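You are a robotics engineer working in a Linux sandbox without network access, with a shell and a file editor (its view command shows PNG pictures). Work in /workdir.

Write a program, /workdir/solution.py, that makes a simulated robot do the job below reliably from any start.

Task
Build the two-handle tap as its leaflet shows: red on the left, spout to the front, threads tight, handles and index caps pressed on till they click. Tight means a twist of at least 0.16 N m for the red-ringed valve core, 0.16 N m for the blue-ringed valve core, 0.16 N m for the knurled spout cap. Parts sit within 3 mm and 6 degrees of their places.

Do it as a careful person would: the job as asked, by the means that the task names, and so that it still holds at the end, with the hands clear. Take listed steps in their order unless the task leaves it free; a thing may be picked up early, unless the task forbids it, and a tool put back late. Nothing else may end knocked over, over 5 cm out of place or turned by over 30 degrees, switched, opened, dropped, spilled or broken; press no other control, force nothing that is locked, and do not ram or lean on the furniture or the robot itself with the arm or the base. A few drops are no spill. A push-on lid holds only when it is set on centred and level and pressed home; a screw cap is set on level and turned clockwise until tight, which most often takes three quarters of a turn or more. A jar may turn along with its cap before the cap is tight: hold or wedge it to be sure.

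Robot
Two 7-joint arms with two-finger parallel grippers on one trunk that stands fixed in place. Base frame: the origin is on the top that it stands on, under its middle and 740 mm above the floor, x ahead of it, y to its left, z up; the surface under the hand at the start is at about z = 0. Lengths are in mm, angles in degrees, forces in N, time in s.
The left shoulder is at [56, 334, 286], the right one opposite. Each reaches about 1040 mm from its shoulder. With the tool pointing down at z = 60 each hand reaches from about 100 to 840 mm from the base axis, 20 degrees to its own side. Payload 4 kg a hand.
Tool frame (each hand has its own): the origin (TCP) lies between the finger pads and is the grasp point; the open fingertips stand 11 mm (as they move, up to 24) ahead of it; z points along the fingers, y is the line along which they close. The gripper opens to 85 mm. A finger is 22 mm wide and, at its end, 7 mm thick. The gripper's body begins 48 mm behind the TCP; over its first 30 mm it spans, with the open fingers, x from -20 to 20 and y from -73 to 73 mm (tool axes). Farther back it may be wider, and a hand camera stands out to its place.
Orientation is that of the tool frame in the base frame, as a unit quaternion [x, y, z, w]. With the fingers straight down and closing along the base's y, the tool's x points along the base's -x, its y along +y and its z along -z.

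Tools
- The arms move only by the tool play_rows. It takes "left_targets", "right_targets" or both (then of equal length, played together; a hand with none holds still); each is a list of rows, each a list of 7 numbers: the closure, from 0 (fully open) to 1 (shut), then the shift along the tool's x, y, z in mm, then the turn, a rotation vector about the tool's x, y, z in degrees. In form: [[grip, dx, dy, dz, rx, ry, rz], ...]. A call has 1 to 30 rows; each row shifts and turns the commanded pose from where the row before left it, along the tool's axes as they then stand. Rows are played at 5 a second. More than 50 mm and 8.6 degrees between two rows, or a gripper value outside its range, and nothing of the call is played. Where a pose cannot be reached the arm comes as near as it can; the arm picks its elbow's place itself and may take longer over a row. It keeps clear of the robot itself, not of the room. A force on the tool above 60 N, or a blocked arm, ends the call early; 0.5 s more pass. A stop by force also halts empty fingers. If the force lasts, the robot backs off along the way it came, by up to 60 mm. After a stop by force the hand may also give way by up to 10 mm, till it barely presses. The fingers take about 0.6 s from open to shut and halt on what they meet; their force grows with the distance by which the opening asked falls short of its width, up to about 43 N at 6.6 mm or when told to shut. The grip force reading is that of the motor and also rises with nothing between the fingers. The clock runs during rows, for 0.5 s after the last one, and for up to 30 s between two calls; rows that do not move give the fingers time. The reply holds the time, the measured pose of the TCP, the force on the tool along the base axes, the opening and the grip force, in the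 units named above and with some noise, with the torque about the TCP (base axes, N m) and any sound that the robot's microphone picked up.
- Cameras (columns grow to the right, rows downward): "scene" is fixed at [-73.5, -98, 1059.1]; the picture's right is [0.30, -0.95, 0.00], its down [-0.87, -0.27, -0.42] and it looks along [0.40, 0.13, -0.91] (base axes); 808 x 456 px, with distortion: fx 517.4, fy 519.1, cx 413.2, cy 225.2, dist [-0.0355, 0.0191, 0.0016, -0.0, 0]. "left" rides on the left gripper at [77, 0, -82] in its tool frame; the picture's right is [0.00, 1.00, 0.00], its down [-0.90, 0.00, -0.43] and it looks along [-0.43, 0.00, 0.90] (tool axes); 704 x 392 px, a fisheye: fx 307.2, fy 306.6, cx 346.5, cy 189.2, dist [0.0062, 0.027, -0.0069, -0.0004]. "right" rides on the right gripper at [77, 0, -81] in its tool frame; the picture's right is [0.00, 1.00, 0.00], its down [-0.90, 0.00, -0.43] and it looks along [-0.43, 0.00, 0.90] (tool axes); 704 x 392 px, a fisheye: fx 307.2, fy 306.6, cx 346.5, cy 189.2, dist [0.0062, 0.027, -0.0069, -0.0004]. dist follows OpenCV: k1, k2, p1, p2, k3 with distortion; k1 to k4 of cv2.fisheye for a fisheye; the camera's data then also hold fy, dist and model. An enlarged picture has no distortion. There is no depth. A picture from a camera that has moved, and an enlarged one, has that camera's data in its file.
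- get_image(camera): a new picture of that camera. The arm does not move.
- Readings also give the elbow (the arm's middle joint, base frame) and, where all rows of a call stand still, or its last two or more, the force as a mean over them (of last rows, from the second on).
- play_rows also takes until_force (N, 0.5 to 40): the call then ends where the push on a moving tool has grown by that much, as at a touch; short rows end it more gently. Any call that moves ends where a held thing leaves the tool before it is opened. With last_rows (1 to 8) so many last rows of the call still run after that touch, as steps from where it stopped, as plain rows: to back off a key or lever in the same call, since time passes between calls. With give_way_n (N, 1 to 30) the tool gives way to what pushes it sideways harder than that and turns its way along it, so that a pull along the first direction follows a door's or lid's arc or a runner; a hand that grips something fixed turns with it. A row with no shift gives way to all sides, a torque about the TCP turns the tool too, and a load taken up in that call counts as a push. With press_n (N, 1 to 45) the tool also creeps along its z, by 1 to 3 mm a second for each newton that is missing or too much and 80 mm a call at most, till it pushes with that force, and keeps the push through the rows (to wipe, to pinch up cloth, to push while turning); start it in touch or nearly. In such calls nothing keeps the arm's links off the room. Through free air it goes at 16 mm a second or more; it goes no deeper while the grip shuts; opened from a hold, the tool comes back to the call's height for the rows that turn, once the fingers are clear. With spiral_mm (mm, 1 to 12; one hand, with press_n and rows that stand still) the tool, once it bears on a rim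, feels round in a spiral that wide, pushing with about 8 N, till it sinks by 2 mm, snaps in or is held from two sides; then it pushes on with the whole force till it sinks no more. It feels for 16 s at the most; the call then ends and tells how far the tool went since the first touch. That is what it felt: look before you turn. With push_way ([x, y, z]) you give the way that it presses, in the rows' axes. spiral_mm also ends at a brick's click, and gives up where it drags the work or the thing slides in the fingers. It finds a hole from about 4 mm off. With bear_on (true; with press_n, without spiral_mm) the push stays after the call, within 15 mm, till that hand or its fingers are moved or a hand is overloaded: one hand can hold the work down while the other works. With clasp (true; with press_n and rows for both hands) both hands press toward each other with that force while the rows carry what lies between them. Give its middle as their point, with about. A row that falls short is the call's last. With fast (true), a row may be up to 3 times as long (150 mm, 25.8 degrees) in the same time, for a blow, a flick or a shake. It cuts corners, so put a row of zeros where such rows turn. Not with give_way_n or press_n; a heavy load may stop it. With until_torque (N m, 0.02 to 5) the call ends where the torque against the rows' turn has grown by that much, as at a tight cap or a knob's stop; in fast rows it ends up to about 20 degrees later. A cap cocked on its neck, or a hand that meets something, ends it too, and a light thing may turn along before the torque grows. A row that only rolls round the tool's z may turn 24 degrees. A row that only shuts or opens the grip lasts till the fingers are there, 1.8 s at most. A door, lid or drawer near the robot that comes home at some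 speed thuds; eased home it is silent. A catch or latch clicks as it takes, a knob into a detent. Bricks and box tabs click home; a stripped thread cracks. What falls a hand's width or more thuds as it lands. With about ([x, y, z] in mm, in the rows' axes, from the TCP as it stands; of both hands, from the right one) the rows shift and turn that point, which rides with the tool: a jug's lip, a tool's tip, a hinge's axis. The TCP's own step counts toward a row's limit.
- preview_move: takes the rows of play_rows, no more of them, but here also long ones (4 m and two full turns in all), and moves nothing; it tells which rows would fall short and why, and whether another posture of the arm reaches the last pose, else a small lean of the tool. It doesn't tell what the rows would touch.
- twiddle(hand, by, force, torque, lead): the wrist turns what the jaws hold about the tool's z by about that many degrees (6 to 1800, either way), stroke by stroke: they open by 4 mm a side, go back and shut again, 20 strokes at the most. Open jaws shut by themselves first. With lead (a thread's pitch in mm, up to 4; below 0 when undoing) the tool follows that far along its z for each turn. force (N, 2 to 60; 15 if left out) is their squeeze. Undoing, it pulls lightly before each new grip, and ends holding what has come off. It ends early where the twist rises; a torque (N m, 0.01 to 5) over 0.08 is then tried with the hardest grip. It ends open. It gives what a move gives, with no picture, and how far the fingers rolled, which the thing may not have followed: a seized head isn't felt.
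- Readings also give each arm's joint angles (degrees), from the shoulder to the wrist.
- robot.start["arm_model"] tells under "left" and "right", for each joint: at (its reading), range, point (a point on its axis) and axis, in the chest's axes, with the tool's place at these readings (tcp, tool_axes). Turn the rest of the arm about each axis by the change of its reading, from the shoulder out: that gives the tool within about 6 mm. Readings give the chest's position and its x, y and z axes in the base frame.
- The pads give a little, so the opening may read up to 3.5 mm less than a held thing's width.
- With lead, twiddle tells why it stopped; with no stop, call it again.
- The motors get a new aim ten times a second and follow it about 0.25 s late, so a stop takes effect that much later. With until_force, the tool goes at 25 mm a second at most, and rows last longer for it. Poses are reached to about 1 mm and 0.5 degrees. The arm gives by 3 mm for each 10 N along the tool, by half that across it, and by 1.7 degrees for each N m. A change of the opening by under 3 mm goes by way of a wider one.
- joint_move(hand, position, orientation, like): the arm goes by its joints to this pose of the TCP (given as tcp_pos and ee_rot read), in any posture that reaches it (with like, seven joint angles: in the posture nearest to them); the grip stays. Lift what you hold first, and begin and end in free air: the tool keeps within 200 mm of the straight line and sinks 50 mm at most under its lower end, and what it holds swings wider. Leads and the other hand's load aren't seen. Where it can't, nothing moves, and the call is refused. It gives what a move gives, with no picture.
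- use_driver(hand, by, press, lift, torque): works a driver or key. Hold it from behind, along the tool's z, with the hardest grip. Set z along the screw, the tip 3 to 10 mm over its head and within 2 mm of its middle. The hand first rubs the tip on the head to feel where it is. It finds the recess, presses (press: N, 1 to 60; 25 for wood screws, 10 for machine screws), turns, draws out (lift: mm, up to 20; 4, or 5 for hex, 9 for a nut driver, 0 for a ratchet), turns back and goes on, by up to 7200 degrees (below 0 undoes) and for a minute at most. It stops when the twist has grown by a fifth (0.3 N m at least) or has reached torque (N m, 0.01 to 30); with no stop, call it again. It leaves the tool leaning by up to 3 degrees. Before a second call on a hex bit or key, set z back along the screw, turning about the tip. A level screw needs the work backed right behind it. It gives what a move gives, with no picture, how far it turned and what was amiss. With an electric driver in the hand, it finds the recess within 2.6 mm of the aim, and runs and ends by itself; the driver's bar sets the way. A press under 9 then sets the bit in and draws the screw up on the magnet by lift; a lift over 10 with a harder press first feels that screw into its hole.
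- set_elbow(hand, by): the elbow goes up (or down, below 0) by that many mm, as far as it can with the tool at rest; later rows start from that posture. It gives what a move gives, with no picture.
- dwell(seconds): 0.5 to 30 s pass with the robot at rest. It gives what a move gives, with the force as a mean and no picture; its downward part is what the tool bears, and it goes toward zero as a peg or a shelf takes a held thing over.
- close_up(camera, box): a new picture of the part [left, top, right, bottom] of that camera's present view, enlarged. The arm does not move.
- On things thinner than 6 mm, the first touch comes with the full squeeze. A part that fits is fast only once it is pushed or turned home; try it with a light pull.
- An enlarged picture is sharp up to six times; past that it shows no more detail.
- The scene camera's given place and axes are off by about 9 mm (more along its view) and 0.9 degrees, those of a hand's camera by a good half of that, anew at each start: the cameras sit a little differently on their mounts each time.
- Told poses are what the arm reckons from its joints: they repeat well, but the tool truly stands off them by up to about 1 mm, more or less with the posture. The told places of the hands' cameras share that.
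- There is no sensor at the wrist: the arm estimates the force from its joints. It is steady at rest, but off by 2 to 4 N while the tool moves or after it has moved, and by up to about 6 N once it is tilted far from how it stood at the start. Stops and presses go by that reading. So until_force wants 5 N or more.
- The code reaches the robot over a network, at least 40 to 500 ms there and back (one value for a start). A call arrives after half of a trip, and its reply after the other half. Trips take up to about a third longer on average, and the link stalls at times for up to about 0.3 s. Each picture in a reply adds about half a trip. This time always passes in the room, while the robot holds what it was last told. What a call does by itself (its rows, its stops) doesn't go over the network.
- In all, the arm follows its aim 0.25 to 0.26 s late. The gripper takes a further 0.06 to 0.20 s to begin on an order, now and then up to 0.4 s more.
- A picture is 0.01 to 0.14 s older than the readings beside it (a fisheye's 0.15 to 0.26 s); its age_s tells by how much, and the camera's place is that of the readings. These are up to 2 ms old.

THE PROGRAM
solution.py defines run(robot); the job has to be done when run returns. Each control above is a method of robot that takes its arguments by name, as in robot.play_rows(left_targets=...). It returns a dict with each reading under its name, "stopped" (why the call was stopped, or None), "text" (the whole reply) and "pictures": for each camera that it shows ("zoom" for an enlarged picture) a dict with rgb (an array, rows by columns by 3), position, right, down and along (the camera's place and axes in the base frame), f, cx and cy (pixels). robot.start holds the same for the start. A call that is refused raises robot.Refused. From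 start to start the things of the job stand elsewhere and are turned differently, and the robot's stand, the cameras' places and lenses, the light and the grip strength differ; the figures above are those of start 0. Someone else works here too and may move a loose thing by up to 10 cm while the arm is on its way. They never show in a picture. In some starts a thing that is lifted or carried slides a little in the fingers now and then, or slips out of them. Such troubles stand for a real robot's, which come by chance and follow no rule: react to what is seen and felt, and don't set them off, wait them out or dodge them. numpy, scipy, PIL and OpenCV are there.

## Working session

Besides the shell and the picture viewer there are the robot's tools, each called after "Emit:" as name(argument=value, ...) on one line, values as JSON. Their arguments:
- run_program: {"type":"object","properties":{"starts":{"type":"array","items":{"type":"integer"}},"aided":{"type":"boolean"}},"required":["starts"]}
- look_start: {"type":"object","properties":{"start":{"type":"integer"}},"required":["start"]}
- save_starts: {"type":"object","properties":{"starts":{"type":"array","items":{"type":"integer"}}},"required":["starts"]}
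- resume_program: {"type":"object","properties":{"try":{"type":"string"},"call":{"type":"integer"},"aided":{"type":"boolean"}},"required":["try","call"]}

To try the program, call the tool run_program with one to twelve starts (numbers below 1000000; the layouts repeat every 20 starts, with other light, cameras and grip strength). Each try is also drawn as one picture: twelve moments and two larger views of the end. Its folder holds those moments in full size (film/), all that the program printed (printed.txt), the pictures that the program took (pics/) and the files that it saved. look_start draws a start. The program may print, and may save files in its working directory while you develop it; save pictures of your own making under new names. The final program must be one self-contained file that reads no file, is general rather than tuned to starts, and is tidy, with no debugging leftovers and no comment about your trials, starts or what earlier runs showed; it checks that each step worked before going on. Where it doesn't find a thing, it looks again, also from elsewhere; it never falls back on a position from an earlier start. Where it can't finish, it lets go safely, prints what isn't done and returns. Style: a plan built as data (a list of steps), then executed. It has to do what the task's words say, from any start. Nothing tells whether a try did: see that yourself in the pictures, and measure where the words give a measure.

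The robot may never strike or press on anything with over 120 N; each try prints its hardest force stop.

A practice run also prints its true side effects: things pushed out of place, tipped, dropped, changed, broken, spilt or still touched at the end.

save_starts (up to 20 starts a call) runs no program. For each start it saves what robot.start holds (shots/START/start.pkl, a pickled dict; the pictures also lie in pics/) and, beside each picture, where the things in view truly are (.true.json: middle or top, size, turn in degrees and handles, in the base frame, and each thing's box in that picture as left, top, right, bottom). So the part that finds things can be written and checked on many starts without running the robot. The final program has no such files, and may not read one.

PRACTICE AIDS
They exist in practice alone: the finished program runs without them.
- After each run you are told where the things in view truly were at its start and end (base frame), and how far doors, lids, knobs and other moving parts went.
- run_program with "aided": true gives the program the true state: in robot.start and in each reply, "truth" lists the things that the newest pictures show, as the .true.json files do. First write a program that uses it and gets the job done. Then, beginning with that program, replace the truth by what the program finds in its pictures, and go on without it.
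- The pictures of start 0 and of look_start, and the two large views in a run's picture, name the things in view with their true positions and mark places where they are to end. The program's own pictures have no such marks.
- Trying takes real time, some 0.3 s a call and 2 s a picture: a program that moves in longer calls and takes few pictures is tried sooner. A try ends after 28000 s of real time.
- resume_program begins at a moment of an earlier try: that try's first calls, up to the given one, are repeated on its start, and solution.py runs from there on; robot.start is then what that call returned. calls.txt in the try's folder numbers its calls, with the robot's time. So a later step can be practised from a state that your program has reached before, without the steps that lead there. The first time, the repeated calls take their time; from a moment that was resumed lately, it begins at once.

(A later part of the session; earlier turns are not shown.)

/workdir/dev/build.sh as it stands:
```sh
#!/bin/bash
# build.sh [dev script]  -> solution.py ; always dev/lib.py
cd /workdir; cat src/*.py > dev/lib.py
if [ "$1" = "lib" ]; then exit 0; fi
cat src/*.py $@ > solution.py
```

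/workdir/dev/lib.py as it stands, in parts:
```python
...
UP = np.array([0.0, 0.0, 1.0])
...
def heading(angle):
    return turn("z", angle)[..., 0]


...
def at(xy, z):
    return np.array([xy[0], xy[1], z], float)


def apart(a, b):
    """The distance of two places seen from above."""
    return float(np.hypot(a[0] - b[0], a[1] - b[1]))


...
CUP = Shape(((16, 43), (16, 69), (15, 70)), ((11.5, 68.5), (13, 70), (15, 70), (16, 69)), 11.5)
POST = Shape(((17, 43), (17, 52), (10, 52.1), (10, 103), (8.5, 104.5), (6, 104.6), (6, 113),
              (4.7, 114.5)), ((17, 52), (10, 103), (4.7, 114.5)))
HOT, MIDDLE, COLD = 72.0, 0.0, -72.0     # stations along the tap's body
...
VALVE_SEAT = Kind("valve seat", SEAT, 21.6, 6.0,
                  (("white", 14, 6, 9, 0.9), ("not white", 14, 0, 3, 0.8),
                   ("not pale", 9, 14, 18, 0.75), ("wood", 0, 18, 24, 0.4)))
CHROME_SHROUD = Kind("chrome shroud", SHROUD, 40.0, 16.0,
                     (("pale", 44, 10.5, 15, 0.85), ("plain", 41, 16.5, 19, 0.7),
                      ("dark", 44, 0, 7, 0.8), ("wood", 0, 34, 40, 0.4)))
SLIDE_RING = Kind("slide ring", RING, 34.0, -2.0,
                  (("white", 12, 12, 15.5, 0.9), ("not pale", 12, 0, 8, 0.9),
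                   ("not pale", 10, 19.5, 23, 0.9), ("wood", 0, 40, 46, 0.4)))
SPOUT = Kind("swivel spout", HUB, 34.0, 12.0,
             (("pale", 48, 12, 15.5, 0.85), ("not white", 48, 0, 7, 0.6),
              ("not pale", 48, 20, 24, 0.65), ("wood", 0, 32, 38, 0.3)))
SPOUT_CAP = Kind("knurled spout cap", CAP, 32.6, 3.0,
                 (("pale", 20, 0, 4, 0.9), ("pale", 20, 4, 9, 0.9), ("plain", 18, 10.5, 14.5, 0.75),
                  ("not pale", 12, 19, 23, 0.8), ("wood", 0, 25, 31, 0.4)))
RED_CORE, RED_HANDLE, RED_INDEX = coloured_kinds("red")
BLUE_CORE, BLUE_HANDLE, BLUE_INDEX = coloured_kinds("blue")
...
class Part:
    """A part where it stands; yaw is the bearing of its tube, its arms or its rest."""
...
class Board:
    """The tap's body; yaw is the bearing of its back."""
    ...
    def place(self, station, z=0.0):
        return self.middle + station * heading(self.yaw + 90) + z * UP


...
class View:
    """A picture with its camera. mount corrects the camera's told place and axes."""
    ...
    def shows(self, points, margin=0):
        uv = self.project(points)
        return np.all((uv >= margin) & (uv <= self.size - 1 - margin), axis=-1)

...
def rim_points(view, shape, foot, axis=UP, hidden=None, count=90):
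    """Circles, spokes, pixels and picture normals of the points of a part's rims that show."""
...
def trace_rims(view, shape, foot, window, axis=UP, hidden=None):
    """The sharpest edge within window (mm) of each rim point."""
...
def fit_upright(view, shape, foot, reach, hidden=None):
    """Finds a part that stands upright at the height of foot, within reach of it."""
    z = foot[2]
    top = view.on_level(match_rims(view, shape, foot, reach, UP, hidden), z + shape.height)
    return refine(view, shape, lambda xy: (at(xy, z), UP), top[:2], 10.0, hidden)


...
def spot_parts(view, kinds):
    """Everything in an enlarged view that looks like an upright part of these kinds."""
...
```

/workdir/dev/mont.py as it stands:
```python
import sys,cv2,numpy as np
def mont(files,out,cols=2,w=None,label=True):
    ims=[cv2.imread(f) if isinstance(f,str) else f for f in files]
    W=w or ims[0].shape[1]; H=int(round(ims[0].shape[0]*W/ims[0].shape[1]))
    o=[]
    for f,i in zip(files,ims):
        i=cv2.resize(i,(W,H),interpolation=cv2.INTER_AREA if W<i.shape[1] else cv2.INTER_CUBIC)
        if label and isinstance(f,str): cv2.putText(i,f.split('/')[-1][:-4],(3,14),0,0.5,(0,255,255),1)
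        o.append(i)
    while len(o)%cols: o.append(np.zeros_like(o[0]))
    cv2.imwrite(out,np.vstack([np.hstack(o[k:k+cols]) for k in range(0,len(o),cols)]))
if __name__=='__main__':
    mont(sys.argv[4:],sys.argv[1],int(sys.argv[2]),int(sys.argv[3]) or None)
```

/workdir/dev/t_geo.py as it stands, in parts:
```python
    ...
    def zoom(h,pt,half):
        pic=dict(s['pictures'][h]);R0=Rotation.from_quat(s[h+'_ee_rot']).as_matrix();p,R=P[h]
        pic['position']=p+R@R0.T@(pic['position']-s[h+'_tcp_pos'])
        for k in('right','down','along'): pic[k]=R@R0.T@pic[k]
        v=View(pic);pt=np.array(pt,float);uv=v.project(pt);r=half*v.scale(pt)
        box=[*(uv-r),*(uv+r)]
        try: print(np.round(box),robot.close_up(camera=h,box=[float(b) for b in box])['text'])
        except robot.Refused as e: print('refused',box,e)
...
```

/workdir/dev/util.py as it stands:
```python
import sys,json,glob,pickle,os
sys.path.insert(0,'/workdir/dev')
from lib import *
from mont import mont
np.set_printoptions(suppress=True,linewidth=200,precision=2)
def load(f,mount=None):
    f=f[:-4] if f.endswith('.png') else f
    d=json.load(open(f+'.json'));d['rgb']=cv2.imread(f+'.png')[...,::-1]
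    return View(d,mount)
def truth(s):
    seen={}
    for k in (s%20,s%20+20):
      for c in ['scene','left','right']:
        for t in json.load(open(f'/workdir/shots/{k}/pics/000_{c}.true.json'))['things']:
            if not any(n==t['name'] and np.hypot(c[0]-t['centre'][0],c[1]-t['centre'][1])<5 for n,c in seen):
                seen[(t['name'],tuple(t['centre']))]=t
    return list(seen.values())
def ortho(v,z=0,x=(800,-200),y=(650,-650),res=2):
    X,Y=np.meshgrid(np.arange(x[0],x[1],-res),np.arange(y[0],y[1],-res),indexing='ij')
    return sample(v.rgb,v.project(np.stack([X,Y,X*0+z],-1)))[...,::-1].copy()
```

View /workdir/dev/a.png

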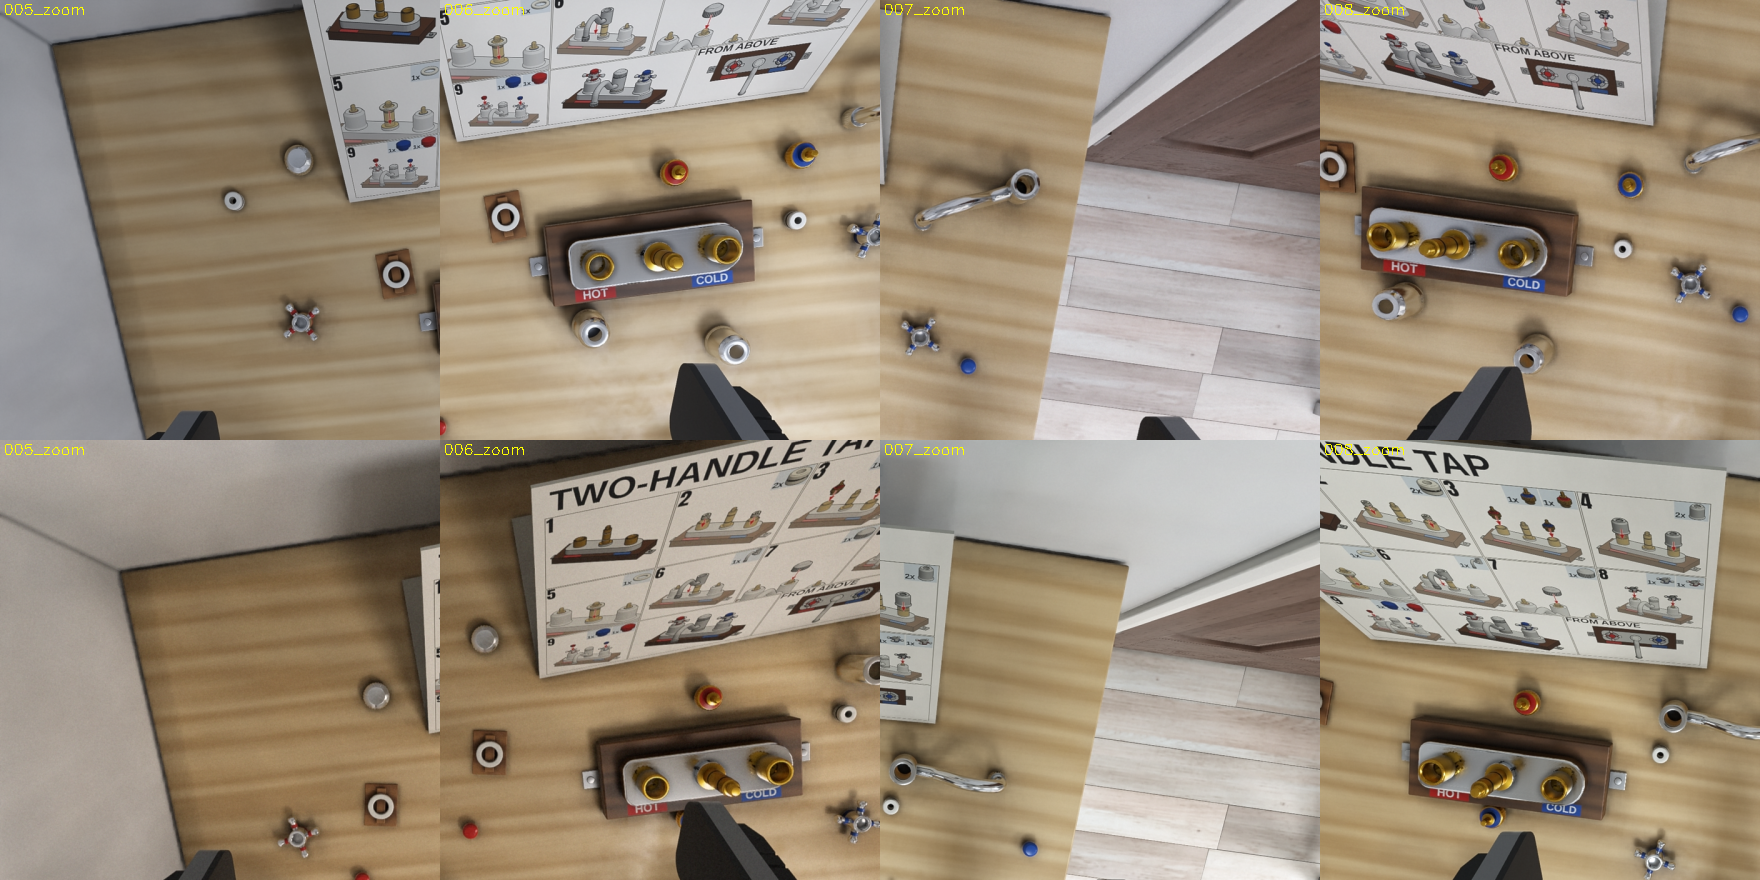

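```bash
cd /workdir && cat > dev/ev_parts.py <<'EOF'
import sys; sys.path.insert(0,'/workdir/dev')
from util import *
import time
KINDS=[VALVE_SEAT,CHROME_SHROUD,SLIDE_RING,SPOUT,SPOUT_CAP,RED_CORE,RED_HANDLE,RED_INDEX,BLUE_CORE,BLUE_HANDLE,BLUE_INDEX]
def true_parts(s):
    out=[]
    for t in truth(s):
        for k in KINDS:
            if k.name==t['name']:
                c=np.array(t['centre'],float);yaw=t.get('yaw',t.get('turn'))
                if k is SPOUT: yaw-=90;c=c-58.5*heading(yaw)
                out.append(Part(k,at(c,0),yaw))
    return out
if __name__=='__main__':
  for d in sys.argv[1:]:
    s=int(d.split('start')[1].strip('/'));T=true_parts(s)
    best={id(p):[] for p in T};fp=[];t=time.time()
    for f in sorted(glob.glob(d+'/pics/*zoom.png'))[:8]:
        v=load(f);F=spot_parts(v,KINDS)
        for p in T:
            if v.shows(p.foot,45):
                m=[q for q in F if q.kind is p.kind and apart(q.foot,p.foot)<22]
                best[id(p)].append(round(max([q.score for q in m],default=0),2))
        for q in F:
            if not any(q.kind is p.kind and apart(q.foot,p.foot)<22 for p in T):
                n=min(T,key=lambda p:apart(p.foot,q.foot))
                fp.append((f[-12:-9],q.kind.name[-9:],round(q.score,2),n.kind.name[-9:] if apart(n.foot,q.foot)<35 else np.round(q.foot[:2]).astype(int).tolist()))
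    print(s,round(time.time()-t,1),'LOW',[(p.kind.name[-12:],best[id(p)]) for p in T if best[id(p)] and min(best[id(p)])<0.7])
    print('   FP',[x for x in fp if x[2]>0.35])
EOF
python -c "
import json;print(json.load(open('shots/0/pics/000_scene.true.json'))['things'][0])"; python dev/ev_parts.py runs/010_start*
```

```text
{'name': 'valve seat', 'centre': [195.0, 223.0, 7.0], 'size': [22.0, 21.0, 14.0], 'yaw': 28.0, 'tilt': 0, 'foot_top_z': [0.0, 14.0], 'box': [306, 273, 317, 285]}
11 3.0 LOW [('hrome shroud', [0.36]), ('cross handle', [0.39, 0.96])]
   FP [('005', 'me shroud', 0.41, [271, 485]), ('005', 'me shroud', 0.48, [656, 460]), ('005', 'spout cap', 0.46, [276, 480]), ('005', 'spout cap', 0.37, 'me shroud'), ('006', 'me shroud', 0.56, [179, -7]), ('006', 'me shroud', 0.66, [296, 59]), ('006', 'me shroud', 0.62, [468, -75]), ('006', 'me shroud', 0.61, [470, -126]), ('006', 'me shroud', 0.73, [473, -43]), ('006', 'me shroud', 0.96, [521, 84]), ('006', 'me shroud', 0.68, [580, 86]), ('006', 'me shroud', 0.72, [606, 86]), ('006', 'vel spout', 0.7, [278, -8]), ('006', 'vel spout', 0.51, [280, -105]), ('006', 'vel spout', 0.57, [281, -88]), ('006', 'vel spout', 0.72, [280, -41]), ('006', 'vel spout', 0.45, 'me shroud'), ('006', 'vel spout', 0.38, [318, -142]), ('006', 'vel spout', 0.39, [323, 35]), ('006', 'vel spout', 0.81, [328, -72]), ('006', 'vel spout', 0.64, [330, 0]), ('006', 'vel spout', 0.38, [508, 89]), ('006', 'vel spout', 0.44, [567, 88]), ('006', 'vel spout', 0.66, [607, 87]), ('006', 'spout cap', 0.52, 'ss handle'), ('006', 'spout cap', 0.84, [194, 6]), ('006', 'spout cap', 0.44, [266, -19]), ('006', 'spout cap', 0.47, [268, -79]), ('006', 'spout cap', 0.44, [273, -121]), ('006', 'spout cap', 0.38, [275, 31]), ('006', 'spout cap', 0.59, [309, 91]), ('006',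 'spout cap', 0.38, [320, -14]), ('006', 'spout cap', 0.39, [321, -92]), ('006', 'spout cap', 0.67, [463, 80]), ('006', 'spout cap', 0.42, [621, 84]), ('007', 'me shroud', 0.63, 'vel spout'), ('007', 'me shroud', 0.36, [497, -203]), ('007', 'lide ring', 0.44, 'me shroud'), ('007', 'vel spout', 0.38, [395, -335]), ('007', 'spout cap', 0.6, 'me shroud'), ('007', 'spout cap', 0.79, 'ss handle'), ('007', 'spout cap', 0.36, [387, -326]), ('007', 'spout cap', 0.48, [478, -284]), ('007', 'spout cap', 0.41, [478, -247]), ('007', 'spout cap', 0.48, [478, -214]), ('007', 'spout cap', 0.43, [482, -319]), ('008', 'alve seat', 0.42, 'spout cap'), ('008', 'me shroud', 0.39, [178, 33]), ('008', 'me shroud', 0.43, [200, 19]), ('008', 'me shroud', 0.74, 'vel spout'), ('008', 'me shroud', 0.47, 'lide ring'), ('008', 'me shroud', 0.93, [484, -141]), ('008', 'me shroud', 0.62, [484, -86]), ('008', 'me shroud', 0.71, [490, -43]), ('008', 'me shroud', 0.36, [497, -203]), ('008', 'lide ring', 0.53, 'me shroud'), ('008', 'vel spout', 0.87, [200, 20]), ('008', 'vel spout', 0.43, [286, -92]), ('008', 'vel spout', 0.49, [290, 4]), ('008', 'vel spout', 0.55, [328, -128]), ('008', 'vel spout', 0.38, [330, 64]), ('008', 'vel spout', 0.58, [340, -98]), ('008', 'vel spout', 0.47, [343, -25]), ('008', 'vel spout', 0.38, [344, -5]), ('008', 'vel spout', 0.36, [483, -83]), ('008', 'vel spout', 0.36, [484, 64]), ('008', 'vel spout', 0.54, [484, -117]), ('008', 'vel spout', 0.38, [485, -62]), ('008', 'spout cap', 0.58, 'ss handle'), ('008', 'spout cap', 0.9, [199, 21]), ('008', 'spout cap', 0.63, 'me shroud'), ('008', 'spout cap', 0.41, 'ss handle'), ('008', 'spout cap', 0.61, [297, -136]), ('008', 'spout cap', 0.77, [319, -184]), ('008', 'spout cap', 0.37, 'vel spout'), ('008', 'spout cap', 0.43, [478, -264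]), ('008', 'spout cap', 0.36, [478, -157]), ('008', 'spout cap', 0.41, [477, -25]), ('008', 'spout cap', 0.46, [478, -212]), ('008', 'index cap', 0.48, [269, 52]), ('008', 'index cap', 0.61, [269, 15]), ('008', 'index cap', 0.42, [270, -98]), ('008', 'index cap', 0.5, [272, -135])]
12 2.9 LOW [('hrome shroud', [0.35, 0.98]), ('hrome shroud', [0, 0.98]), ('swivel spout', [0, 0.99])]
   FP [('005', 'alve seat', 0.43, 'ss handle'), ('005', 'me shroud', 0.42, [669, 559]), ('005', 'me shroud', 0.42, [671, 334]), ('005', 'spout cap', 0.45, [306, 189]), ('005', 'spout cap', 0.52, 'ss handle'), ('005', 'spout cap', 0.48, [477, 289]), ('006', 'alve seat', 0.36, [307, -84]), ('006', 'me shroud', 0.69, [159, -4]), ('006', 'me shroud', 0.45, [268, 77]), ('006', 'me shroud', 0.51, 'vel spout'), ('006', 'me shroud', 0.86, [466, 73]), ('006', 'me shroud', 0.65, [469, 125]), ('006', 'me shroud', 0.37, [473, 3]), ('006', 'me shroud', 0.73, [477, 164]), ('006', 'lide ring', 0.57, 'me shroud'), ('006', 'vel spout', 0.45, [271, 99]), ('006', 'vel spout', 0.64, [272, 53]), ('006', 'vel spout', 0.52, [272, -12]), ('006', 'vel spout', 0.47, [272, 7]), ('006', 'vel spout', 0.48, [291, 136]), ('006', 'vel spout', 0.48, [312, 17]), ('006', 'vel spout', 0.52, [315, -58]), ('006', 'vel spout', 0.56, [317, 135]), ('006', 'vel spout', 0.7, 'lide ring'), ('006', 'vel spout', 0.54, [328, 102]), ('006', 'vel spout', 0.39, [467, 97]), ('006', 'spout cap', 0.67, 'me shroud'), ('006', 'spout cap', 0.44, 'me shroud'), ('006', 'spout cap', 0.93, [166, -2]), ('006', 'spout cap', 0.76, 'me shroud'), ('006', 'spout cap', 0.41, 'ss handle'), ('006', 'spout cap', 0.51, [261, 39]), ('006', 'spout cap', 0.69, [283, 141]), ('006', 'spout cap', 0.62, [306, 186]), ('006', 'spout cap', 0.5, [451, -103]), ('006', 'spout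 cap', 0.45, [454, -14]), ('006', 'index cap', 0.38, [256, 102]), ('006', 'index cap', 0.44, [258, 137]), ('007', 'alve seat', 0.52, 'ss handle'), ('007', 'alve seat', 0.44, [396, -268]), ('007', 'alve seat', 0.39, [397, -287]), ('007', 'spout cap', 0.47, 'alve seat'), ('007', 'spout cap', 0.93, 'ss handle'), ('008', 'alve seat', 0.43, 'me shroud'), ('008', 'alve seat', 0.46, 'me shroud'), ('008', 'alve seat', 0.46, 'ss handle'), ('008', 'alve seat', 0.45, [396, -268]), ('008', 'alve seat', 0.43, [397, -286]), ('008', 'me shroud', 0.48, [144, 29]), ('008', 'me shroud', 0.68, 'vel spout'), ('008', 'me shroud', 0.94, [466, 72]), ('008', 'me shroud', 0.47, [470, -66]), ('008', 'me shroud', 0.45, [470, 128]), ('008', 'me shroud', 0.43, [475, 157]), ('008', 'me shroud', 0.58, [479, 174]), ('008', 'lide ring', 0.44, [147, 162]), ('008', 'lide ring', 0.48, 'me shroud'), ('008', 'vel spout', 0.41, [278, -34]), ('008', 'vel spout', 0.67, [325, 7]), ('008', 'vel spout', 0.4, [331, 49]), ('008', 'vel spout', 0.39, [332, 71]), ('008', 'vel spout', 0.42, [458, -117]), ('008', 'vel spout', 0.46, [468, 96]), ('008', 'spout cap', 0.91, [142, 31]), ('008', 'spout cap', 0.65, 'me shroud'), ('008', 'spout cap', 0.54, 'me shroud'), ('008', 'spout cap', 0.93, 'ss handle'), ('008', 'spout cap', 0.44, [278, -26]), ('008', 'spout cap', 0.6, [305, -84]), ('008', 'spout cap', 0.55, [452, -101]), ('008', 'spout cap', 0.41, [452, -51]), ('008', 'spout cap', 0.39, [457, 21]), ('008', 'spout cap', 0.38, [458, 38]), ('008', 'spout cap', 0.52, [618, -114]), ('008', 'index cap', 0.6, [254, 118]), ('008', 'index cap', 0.51, [254, 155]), ('008', 'index cap', 0.39, [255, 6]), ('008', 'index cap', 0.44, [257, -30])]
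13 3.0 LOW [('hrome shroud', [0.37]), ('d valve core', [0.63, 0.99])]
   FP [('005', 'me shroud', 0.44, [720, 427]), ('006', 'me shroud', 0.83, [199, 13]), ('006', 'me shroud', 0.51, [326, -67]), ('006', 'me shroud', 0.93, [542, -119]), ('006', 'me shroud', 0.93, [543, -64]), ('006', 'me shroud', 0.86, [549, -30]), ('006', 'me shroud', 0.46, [551, -191]), ('006', 'me shroud', 0.8, [608, 94]), ('006', 'vel spout', 0.4, [214, 17]), ('006', 'vel spout', 0.52, [329, -157]), ('006', 'vel spout', 0.61, [331, -77]), ('006', 'vel spout', 0.8, [332, -50]), ('006', 'vel spout', 0.41, [334, -6]), ('006', 'vel spout', 0.6, [383, -115]), ('006', 'vel spout', 0.48, [385, -45]), ('006', 'vel spout', 0.42, [387, -78]), ('006', 'vel spout', 0.38, [537, -97]), ('006', 'vel spout', 0.41, [539, -61]), ('006', 'spout cap', 0.71, [138, -91]), ('006', 'spout cap', 0.71, [162, 71]), ('006', 'spout cap', 0.51, 'me shroud'), ('006', 'spout cap', 0.79, [209, 13]), ('006', 'spout cap', 0.48, 'ss handle'), ('006', 'spout cap', 0.49, [329, -17]), ('006', 'spout cap', 0.48, [361, 51]), ('006', 'spout cap', 0.49, [533, -148]), ('006', 'spout cap', 0.55, [537, -45]), ('006', 'spout cap', 0.7, [547, 93]), ('006', 'index cap', 0.42, [315, -40]), ('006', 'index cap', 0.47, [317, -5]), ('006', 'ss handle', 0.55, [331, -173]), ('007', 'me shroud', 0.65, 'vel spout'), ('007', 'me shroud', 0.37, [549, -276]), ('007', 'me shroud', 0.91, [616, -552]), ('007', 'me shroud', 0.5, [645, -552]), ('007', 'vel spout', 0.43, [455, -432]), ('007', 'vel spout', 0.39, [522, -298]), ('007', 'spout cap', 0.73, 'ss handle'), ('007', 'spout cap', 0.58, [357, -234]), ('007', 'spout cap', 0.42, [458, -453]), ('007', 'spout cap', 0.48, [534, -309]), ('007', 'spout cap', 0.42, [534, -271]), ('007', 'spout cap', 0.43, [535, -200]),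 ('007', 'spout cap', 0.37, [662, -538]), ('008', 'me shroud', 0.56, [150, 11]), ('008', 'me shroud', 0.48, [362, -182]), ('008', 'me shroud', 0.47, 'lide ring'), ('008', 'me shroud', 0.95, [540, -133]), ('008', 'me shroud', 0.79, [541, -78]), ('008', 'me shroud', 0.72, [545, -51]), ('008', 'me shroud', 0.76, [549, -35]), ('008', 'vel spout', 0.43, [326, -147]), ('008', 'vel spout', 0.58, [328, -44]), ('008', 'vel spout', 0.48, [330, -122]), ('008', 'vel spout', 0.73, [363, -182]), ('008', 'vel spout', 0.41, [380, -56]), ('008', 'vel spout', 0.45, [381, -154]), ('008', 'vel spout', 0.37, [382, -120]), ('008', 'vel spout', 0.4, [382, -82]), ('008', 'vel spout', 0.36, [382, -19]), ('008', 'vel spout', 0.49, [538, -109]), ('008', 'spout cap', 0.92, [152, 10]), ('008', 'spout cap', 0.47, 'me shroud'), ('008', 'spout cap', 0.61, 'ss handle'), ('008', 'spout cap', 0.59, [357, -234]), ('008', 'spout cap', 0.43, [534, -145]), ('008', 'spout cap', 0.39, [533, -254]), ('008', 'spout cap', 0.43, [535, -202]), ('008', 'spout cap', 0.47, [535, -51]), ('008', 'spout cap', 0.6, [536, -29]), ('008', 'index cap', 0.54, [308, -4]), ('008', 'index cap', 0.64, [308, -41]), ('008', 'index cap', 0.41, [310, -152]), ('008', 'index cap', 0.42, [312, -189])]
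14 3.0 LOW [('hrome shroud', [0.66, 0.98])]
   FP [('005', 'me shroud', 0.38, [698, 251]), ('005', 'me shroud', 0.44, [724, 556]), ('005', 'vel spout', 0.48, 'lide ring'), ('005', 'spout cap', 0.9, [275, 521]), ('005', 'spout cap', 0.77, [361, 186]), ('005', 'spout cap', 0.57, 'ss handle'), ('005', 'spout cap', 0.54, [530, 251]), ('005', 'spout cap', 0.36, [715, 272]), ('006', 'me shroud', 0.65, [200, -7]), ('006', 'me shroud', 0.76, [323, 79]), ('006', 'me shroud', 0.48, [368, 131]), ('006', 'me shroud', 0.85, [533, 90]), ('006', 'me shroud', 0.93, [534, 36]), ('006', 'me shroud', 0.76, [539, 129]), ('006', 'me shroud', 0.42, [545, -33]), ('006', 'lide ring', 0.47, 'me shroud'), ('006', 'vel spout', 0.46, [324, 84]), ('006', 'vel spout', 0.39, [325, 102]), ('006', 'vel spout', 0.6, [327, -10]), ('006', 'vel spout', 0.54, [366, -56]), ('006', 'vel spout', 0.69, [368, 17]), ('006', 'vel spout', 0.7, [371, 134]), ('006', 'vel spout', 0.47, [384, 104]), ('006', 'vel spout', 0.42, [384, 32]), ('006', 'vel spout', 0.36, [385, 69]), ('006', 'vel spout', 0.39, [529, 58]), ('006', 'vel spout', 0.39, [530, 93]), ('006', 'spout cap', 0.38, [94, -179]), ('006', 'spout cap', 0.8, [125, -98]), ('006', 'spout cap', 0.96, [149, 50]), ('006', 'spout cap', 0.39, [187, 37]), ('006', 'spout cap', 0.69, [200, -7]), ('006', 'spout cap', 0.4, [217, 12]), ('006', 'spout cap', 0.65, 'me shroud'), ('006', 'spout cap', 0.49, 'me shroud'), ('006', 'spout cap', 0.49, [316, 18]), ('006', 'spout cap', 0.76, [360, 186]), ('006', 'spout cap', 0.43, [526, 12]), ('006', 'spout cap', 0.58, [526, 122]), ('006', 'spout cap', 0.42, [528, -120]), ('006', 'spout cap', 0.44, [529, -53]), ('006', 'spout cap', 0.55, [531, 252]), ('006', 'spout cap', 0.43, [531, -140]), ('006', 'index cap', 0.41, [313, -44]), ('006',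 'index cap', 0.37, 'alve core'), ('007', 'alve seat', 0.47, [517, -252]), ('007', 'me shroud', 0.73, 'vel spout'), ('007', 'vel spout', 0.36, 'vel spout'), ('007', 'vel spout', 0.41, [687, -144]), ('007', 'spout cap', 0.71, 'ss handle'), ('007', 'spout cap', 0.4, [513, -247]), ('007', 'spout cap', 0.38, 'vel spout'), ('007', 'spout cap', 0.48, [704, -145]), ('008', 'alve seat', 0.41, [162, -238]), ('008', 'alve seat', 0.38, 'me shroud'), ('008', 'alve seat', 0.46, [516, -252]), ('008', 'me shroud', 0.71, [180, 23]), ('008', 'me shroud', 0.96, [539, 31]), ('008', 'me shroud', 0.72, [540, 90]), ('008', 'me shroud', 0.66, [543, 115]), ('008', 'me shroud', 0.74, [546, 133]), ('008', 'me shroud', 0.43, [553, -108]), ('008', 'lide ring', 0.48, 'me shroud'), ('008', 'vel spout', 0.47, [169, 28]), ('008', 'vel spout', 0.82, [195, 13]), ('008', 'vel spout', 0.64, 'me shroud'), ('008', 'vel spout', 0.45, [331, 112]), ('008', 'vel spout', 0.51, [334, -36]), ('008', 'vel spout', 0.62, [343, 16]), ('008', 'vel spout', 0.4, [354, -36]), ('008', 'vel spout', 0.43, [370, -35]), ('008', 'vel spout', 0.53, [385, 5]), ('008', 'vel spout', 0.46, [389, 38]), ('008', 'vel spout', 0.42, [389, 70]), ('008', 'vel spout', 0.37, [390, 93]), ('008', 'vel spout', 0.49, [536, 54]), ('008', 'vel spout', 0.37, [540, -158]), ('008', 'spout cap', 0.89, [194, 16]), ('008', 'spout cap', 0.48, 'me shroud'), ('008', 'spout cap', 0.56, 'me shroud'), ('008', 'spout cap', 0.41, [341, -31]), ('008', 'spout cap', 0.81, 'ss handle'), ('008', 'spout cap', 0.64, [362, -90]), ('008', 'spout cap', 0.39, [512, -245]), ('008', 'spout cap', 0.6, [532, 144]), ('008', 'spout cap', 0.42, [533, 25]), ('008', 'spout cap', 0.55, [537, -143]), ('008', 'spout cap', 0.4, [536, -28]), ('008', 'spout cap', 0.4, [537, -95]), ('008',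 'index cap', 0.64, [316, 112]), ('008', 'ss handle', 0.71, [332, -14]), ('008', 'index cap', 0.46, [316, 2]), ('008', 'index cap', 0.42, [317, -36])]
19 3.0 LOW [('swivel spout', [0, 0.99]), ('d valve core', [0, 0.97]), ('cross handle', [0.66])]
   FP [('005', 'alve seat', 0.46, 'ss handle'), ('005', 'alve seat', 0.48, 'spout cap'), ('005', 'me shroud', 0.42, [276, 479]), ('005', 'me shroud', 0.44, [280, 510]), ('005', 'me shroud', 0.48, [583, 176]), ('005', 'me shroud', 0.53, [628, 508]), ('005', 'vel spout', 0.58, [562, 182]), ('005', 'spout cap', 0.9, [275, 500]), ('005', 'spout cap', 0.57, 'ss handle'), ('005', 'spout cap', 0.5, [571, 183]), ('005', 'spout cap', 0.43, [605, 158]), ('006', 'me shroud', 0.78, [248, 106]), ('006', 'me shroud', 0.4, [422, 12]), ('006', 'me shroud', 0.54, [423, 47]), ('006', 'me shroud', 0.49, [425, -41]), ('006', 'me shroud', 0.38, [438, -114]), ('006', 'me shroud', 0.82, [534, 181]), ('006', 'me shroud', 0.76, [558, 181]), ('006', 'me shroud', 0.54, [581, 176]), ('006', 'me shroud', 0.51, [642, 192]), ('006', 'vel spout', 0.52, [262, 107]), ('006', 'vel spout', 0.84, [273, -105]), ('006', 'vel spout', 0.41, [285, -33]), ('006', 'vel spout', 0.58, [562, 181]), ('006', 'spout cap', 0.6, 'ss handle'), ('006', 'spout cap', 0.37, [168, -42]), ('006', 'spout cap', 0.49, [227, 103]), ('006', 'spout cap', 0.51, [261, -129]), ('006', 'spout cap', 0.61, [263, 136]), ('006', 'spout cap', 0.75, [270, -107]), ('006', 'spout cap', 0.36, [272, 44]), ('006', 'spout cap', 0.58, [412, 173]), ('006', 'spout cap', 0.36, [422, -144]), ('006', 'spout cap', 0.5, [571, 182]), ('006', 'spout cap', 0.56, [607, 153]), ('007', 'me shroud', 0.63, 'vel spout'), ('007', 'me shroud', 0.38, [436, -187]), ('007', 'vel spout', 0.43, 'vel spout'), ('007', 'spout cap', 0.36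, [419, -193]), ('007', 'spout cap', 0.51, [426, -220]), ('008', 'alve seat', 0.37, 'ss handle'), ('008', 'alve seat', 0.48, [259, -139]), ('008', 'alve seat', 0.36, [341, -287]), ('008', 'me shroud', 0.44, [141, -4]), ('008', 'me shroud', 0.64, 'vel spout'), ('008', 'me shroud', 0.83, [417, -48]), ('008', 'me shroud', 0.56, [417, 48]), ('008', 'me shroud', 0.38, [436, -186]), ('008', 'vel spout', 0.52, [272, 97]), ('008', 'vel spout', 0.72, [275, -53]), ('008', 'vel spout', 0.56, [276, 24]), ('008', 'vel spout', 0.42, 'vel spout'), ('008', 'vel spout', 0.36, [407, 145]), ('008', 'vel spout', 0.38, [414, 26]), ('008', 'vel spout', 0.44, [416, -27]), ('008', 'spout cap', 0.67, 'ss handle'), ('008', 'spout cap', 0.95, [158, -9]), ('008', 'spout cap', 0.67, [232, -92]), ('008', 'spout cap', 0.6, [258, -140]), ('008', 'spout cap', 0.36, [414, -107]), ('008', 'spout cap', 0.37, [418, -174]), ('008', 'spout cap', 0.36, [419, -194]), ('008', 'spout cap', 0.52, [426, -220]), ('008', 'ss handle', 0.56, [223, -80]), ('008', 'index cap', 0.41, [210, -90])]
2 2.9 LOW [('hrome shroud', [0.28, 0.81]), ('d valve core', [0, 0.98])]
   FP [('005', 'alve seat', 0.41, 'spout cap'), ('005', 'me shroud', 0.44, [727, 431]), ('005', 'spout cap', 0.67, 'ss handle'), ('006', 'alve seat', 0.36, 'alve core'), ('006', 'me shroud', 0.96, 'alve core'), ('006', 'me shroud', 0.48, [323, -79]), ('006', 'me shroud', 0.36, 'lide ring'), ('006', 'me shroud', 0.8, [542, -127]), ('006', 'me shroud', 0.93, [547, -148]), ('006', 'me shroud', 0.94, [546, -90]), ('006', 'me shroud', 0.84, [553, -55]), ('006', 'me shroud', 0.96, [616, 71]), ('006', 'vel spout', 0.55, 'alve core'), ('006', 'vel spout', 0.42, [326, -118]), ('006', 'vel spout', 0.67, [327, -172]), ('006', 'vel spout', 0.79, [329, -60]), ('006', 'vel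 spout', 0.54, [332, -15]), ('006', 'vel spout', 0.58, [383, -129]), ('006', 'vel spout', 0.5, [384, -54]), ('006', 'vel spout', 0.43, [386, -91]), ('006', 'vel spout', 0.37, [541, -125]), ('006', 'vel spout', 0.4, [543, -88]), ('006', 'spout cap', 0.76, [130, -104]), ('006', 'spout cap', 0.96, [148, 30]), ('006', 'spout cap', 0.84, 'alve core'), ('006', 'spout cap', 0.42, [155, 69]), ('006', 'spout cap', 0.63, [188, 13]), ('006', 'spout cap', 0.63, 'me shroud'), ('006', 'spout cap', 0.5, 'alve core'), ('006', 'spout cap', 0.48, [318, -73]), ('006', 'spout cap', 0.66, [326, -28]), ('006', 'spout cap', 0.61, [359, 42]), ('006', 'spout cap', 0.55, 'ss handle'), ('006', 'spout cap', 0.51, [537, -177]), ('006', 'spout cap', 0.55, [540, -72]), ('006', 'spout cap', 0.7, [548, 70]), ('006', 'index cap', 0.41, [312, -52]), ('006', 'index cap', 0.46, [314, -14]), ('007', 'me shroud', 0.78, 'vel spout'), ('007', 'me shroud', 0.39, [562, -292]), ('007', 'me shroud', 0.36, [565, -208]), ('007', 'me shroud', 0.69, [626, -560]), ('007', 'me shroud', 0.39, [645, -541]), ('007', 'me shroud', 0.37, [655, -557]), ('007', 'vel spout', 0.37, [458, -424]), ('007', 'vel spout', 0.37, 'vel spout'), ('007', 'spout cap', 0.71, 'ss handle'), ('007', 'spout cap', 0.6, [367, -233]), ('007', 'spout cap', 0.42, [465, -440]), ('007', 'spout cap', 0.47, [545, -323]), ('007', 'spout cap', 0.38, [547, -287]), ('007', 'spout cap', 0.42, [548, -227]), ('007', 'spout cap', 0.44, [673, -544]), ('008', 'me shroud', 0.59, [161, 56]), ('008', 'me shroud', 0.64, [372, -179]), ('008', 'me shroud', 0.4, 'lide ring'), ('008', 'me shroud', 0.94, [553, -147]), ('008', 'me shroud', 0.82, [554, -89]), ('008', 'me shroud', 0.77, [558, -64]), ('008', 'me shroud', 0.77, [562, -48]), ('008', 'me shroud', 0.37, [565, -208]),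 ('008', 'lide ring', 0.65, 'me shroud'), ('008', 'vel spout', 0.46, [337, -143]), ('008', 'vel spout', 0.59, [340, -42]), ('008', 'vel spout', 0.45, [347, -118]), ('008', 'vel spout', 0.77, [375, -178]), ('008', 'vel spout', 0.48, [392, -151]), ('008', 'vel spout', 0.4, [392, -53]), ('008', 'vel spout', 0.36, [393, -116]), ('008', 'vel spout', 0.39, [394, -79]), ('008', 'vel spout', 0.49, [550, -122]), ('008', 'vel spout', 0.36, [550, 13]), ('008', 'spout cap', 0.93, [169, 53]), ('008', 'spout cap', 0.46, 'me shroud'), ('008', 'spout cap', 0.36, [336, -110]), ('008', 'spout cap', 0.63, [367, -232]), ('008', 'spout cap', 0.45, [546, -159]), ('008', 'spout cap', 0.41, [548, -215]), ('008', 'spout cap', 0.6, [549, -41]), ('008', 'index cap', 0.7, [320, -38]), ('008', 'index cap', 0.62, [320, 0]), ('008', 'index cap', 0.37, [321, -148]), ('008', 'index cap', 0.42, [322, -186])]
4 2.9 LOW [('hrome shroud', [0.66, 0.97]), ('valve seat', [0, 1.0]), ('hrome shroud', [0.69]), ('swivel spout', [0.99, 0.45])]
   FP [('005', 'alve seat', 0.4, 'spout cap'), ('005', 'me shroud', 0.57, [276, 480]), ('005', 'me shroud', 0.51, [682, 458]), ('005', 'vel spout', 0.48, [638, 156]), ('005', 'spout cap', 0.57, [273, 480]), ('005', 'spout cap', 0.5, [651, 148]), ('006', 'alve seat', 0.85, 'alve seat'), ('006', 'alve seat', 0.48, [314, 69]), ('006', 'me shroud', 0.72, 'me shroud'), ('006', 'me shroud', 0.43, [273, -55]), ('006', 'me shroud', 0.5, [294, 35]), ('006', 'me shroud', 0.41, 'lide ring'), ('006', 'me shroud', 0.59, [488, -64]), ('006', 'me shroud', 0.71, [490, -27]), ('006', 'me shroud', 0.73, [492, -82]), ('006', 'me shroud', 0.74, [495, 12]), ('006', 'me shroud', 0.37, [504, -158]), ('006', 'me shroud', 0.95, [609, 145]), ('006', 'vel spout', 0.49, 'me shroud'), ('006', 'vel spout',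 0.7, 'me shroud'), ('006', 'vel spout', 0.56, [277, -141]), ('006', 'vel spout', 0.74, [279, -34]), ('006', 'vel spout', 0.78, [280, -79]), ('006', 'vel spout', 0.79, [322, -106]), ('006', 'vel spout', 0.45, [326, 11]), ('006', 'vel spout', 0.45, [336, -168]), ('006', 'vel spout', 0.55, [336, -20]), ('006', 'vel spout', 0.43, [338, -69]), ('006', 'vel spout', 0.38, [488, -21]), ('006', 'vel spout', 0.36, [488, -59]), ('006', 'spout cap', 0.36, [154, -150]), ('006', 'spout cap', 0.79, [169, 14]), ('006', 'spout cap', 0.92, 'me shroud'), ('006', 'spout cap', 0.47, [265, -110]), ('006', 'spout cap', 0.45, [266, -47]), ('006', 'spout cap', 0.81, [312, 68]), ('006', 'spout cap', 0.65, 'ss handle'), ('006', 'spout cap', 0.41, [480, 0]), ('006', 'spout cap', 0.63, [484, 141]), ('006', 'spout cap', 0.37, [484, -114]), ('006', 'spout cap', 0.48, [487, -184]), ('006', 'index cap', 0.42, [264, 14]), ('007', 'alve seat', 0.37, [406, -354]), ('007', 'me shroud', 0.69, 'vel spout'), ('007', 'lide ring', 0.46, 'me shroud'), ('007', 'vel spout', 0.4, [416, -341]), ('007', 'vel spout', 0.36, 'vel spout'), ('007', 'spout cap', 0.71, 'ss handle'), ('007', 'spout cap', 0.4, [407, -354]), ('007', 'spout cap', 0.4, 'vel spout'), ('007', 'spout cap', 0.45, [470, -195]), ('007', 'spout cap', 0.51, [475, -237]), ('007', 'spout cap', 0.53, 'me shroud'), ('008', 'me shroud', 0.43, [141, 9]), ('008', 'me shroud', 0.4, [164, -3]), ('008', 'me shroud', 0.41, 'lide ring'), ('008', 'me shroud', 0.71, 'vel spout'), ('008', 'me shroud', 0.93, [473, -63]), ('008', 'me shroud', 0.52, [473, -13]), ('008', 'me shroud', 0.65, [478, 33]), ('008', 'vel spout', 0.39, [270, -97]), ('008', 'vel spout', 0.43, [271, 0]), ('008', 'vel spout', 0.51, [311, -134]), ('008', 'vel spout', 0.48, [313, 53]), ('008', 'vel spout',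 0.61, [319, -102]), ('008', 'vel spout', 0.49, [323, -31]), ('008', 'vel spout', 0.36, [470, 134]), ('008', 'vel spout', 0.5, [473, -40]), ('008', 'spout cap', 0.45, 'me shroud'), ('008', 'spout cap', 0.93, [162, 1]), ('008', 'spout cap', 0.62, [281, -142]), ('008', 'spout cap', 0.62, 'ss handle'), ('008', 'spout cap', 0.79, [302, -187]), ('008', 'spout cap', 0.65, 'ss handle'), ('008', 'spout cap', 0.41, 'vel spout'), ('008', 'spout cap', 0.41, [464, 54]), ('008', 'spout cap', 0.36, [467, -76]), ('008', 'spout cap', 0.44, [468, -128]), ('008', 'spout cap', 0.45, [470, -197]), ('008', 'spout cap', 0.51, [474, -235]), ('008', 'index cap', 0.49, [252, 6]), ('008', 'index cap', 0.42, [252, 42]), ('008', 'index cap', 0.4, [255, -140])]
```

```bash
cd /workdir && cat > src/36_calib.py <<'EOF'
BODY = ((CUP, HOT), (POST, MIDDLE), (CUP, COLD))


def solve_mount(pictures, mount, board):
    """A camera's mount and the tap's body that together explain pictures of its cups and post.

    The last picture is searched widely. Also gives the share of the rims that was found.
    """
    def unpack(n):
        return n[:6], Board(n[6:9], n[9]), n[10:].reshape(-1, 3)

    def misses(n, found):
        mount, board, shifts = unpack(n)
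        views = [View(picture, mount) for picture in pictures]
        return np.concatenate([edges.misses(board.place(station) + shifts[k], UP, views[k])
                               for k, station, edges in found])

    def doubts(n):
        return 3 * np.concatenate([n[:3] / 5, n[3:6] / 0.5, n[8:9] / 1.0, n[10:] / 0.15])

    numbers = np.concatenate([mount, board.middle, [board.yaw], np.zeros(3 * len(pictures))])
    for reach in (None, 0.6, 0.4):
        mount, board, shifts = unpack(numbers)
        found = []
        for (k, picture), (shape, station) in product(enumerate(pictures), BODY):
            view, foot = View(picture, mount), board.place(station) + shifts[k]
            found.append((k, station, trace_rims(view, shape, foot, reach) if reach else
                          fit_upright(view, shape, foot, 22 if picture is pictures[-1] else 4).edges))
        numbers = least_squares(lambda n: np.append(misses(n, found), doubts(n)), numbers,
                                loss="soft_l1", f_scale=0.6, x_scale="jac", max_nfev=25).x
    share = (np.abs(misses(numbers, found)) < 0.8).sum() / sum(e.sought for *_, e in found)
    return *unpack(numbers)[:2], share, unpack(numbers)[2]


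EOF
dev/build.sh lib; cat > /tmp/a.py <<'EOF'
import sys; sys.path.insert(0,'dev')
from util import *
import time
F=sorted(glob.glob('runs/009_start0/pics/*zoom.png'))[5:]
for fs in (F[:5],F[5:]):
    P=[load(f).picture for f in fs]
    m=np.zeros(6);b=Board(np.array([352.,6,0]),2.0)
    for n in range(1,6):
        t=time.time()
        m,b,sh,shifts=solve_mount(P[:n],m,b)
        print(n,m,b.middle,round(b.yaw,2),round(sh,2),round(time.time()-t,1),np.abs(shifts).max(0))
    np.save('/tmp/m%d.npy'%(fs[0]==F[0]),m)
ims=[]
for k in (1,2):
  v=View(P[k],m);im=cv2.resize(v.rgb[...,::-1],None,fx=3,fy=3,interpolation=cv2.INTER_CUBIC)
  for shape,st in BODY:
    _,_,px,_=rim_points(v,shape,b.place(st)+shifts[k])
    for p in px: cv2.circle(im,tuple(np.round((p+.5)*3-.5).astype(int)),1,(255,0,0),-1)
    c=(px.mean(0)*3).astype(int);ims.append(cv2.getRectSubPix(im,(520,520),(float(c[0]),float(c[1]))))
cv2.imwrite('dev/a.png',np.vstack([np.hstack(ims[:3]),np.hstack(ims[3:])]))
EOF
python /tmp/a.py
```

```text
1 [ 0.    0.53 -6.77  0.22 -0.29 -0.05] [351.6   -3.63  -0.04] -0.41 0.62 2.3 [0. 0. 0.]
2 [-4.51 -0.84 -7.31  0.25 -0.4  -0.04] [356.39  -1.38  -0.02] -0.47 0.6 4.3 [0.   0.   0.06]
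3 [-4.4  -0.94 -7.41  0.22 -0.42 -0.03] [356.38  -1.35  -0.02] -0.47 0.61 4.2 [0.01 0.18 0.07]
4 [-4.34 -1.09 -7.51  0.19 -0.41 -0.03] [356.28  -1.29  -0.02] -0.46 0.62 5.7 [0.04 0.17 0.14]
5 [-4.18 -0.97 -7.48  0.25 -0.45 -0.03] [356.24  -1.35  -0.02] -0.48 0.61 6.1 [0.18 0.21 0.23]
1 [-0.   -0.42  1.42 -0.3  -0.52 -0.05] [357.75   1.25   0.04] -0.73 0.7 1.1 [0. 0. 0.]
2 [-0.41  0.99  2.06 -0.32 -0.46 -0.04] [356.56   0.08   0.02] -0.72 0.65 2.4 [0.   0.   0.02]
3 [-0.46  0.79  2.06 -0.36 -0.44 -0.03] [356.56   0.04   0.02] -0.72 0.66 2.9 [0.05 0.05 0.03]
4 [-0.37  1.13  2.16 -0.28 -0.45 -0.03] [356.44   0.08   0.01] -0.73 0.65 6.4 [0.22 0.14 0.12]
5 [-0.48  1.11  2.24 -0.28 -0.43 -0.02] [356.42   0.1    0.01] -0.72 0.65 5.9 [0.23 0.09 0.15]
```

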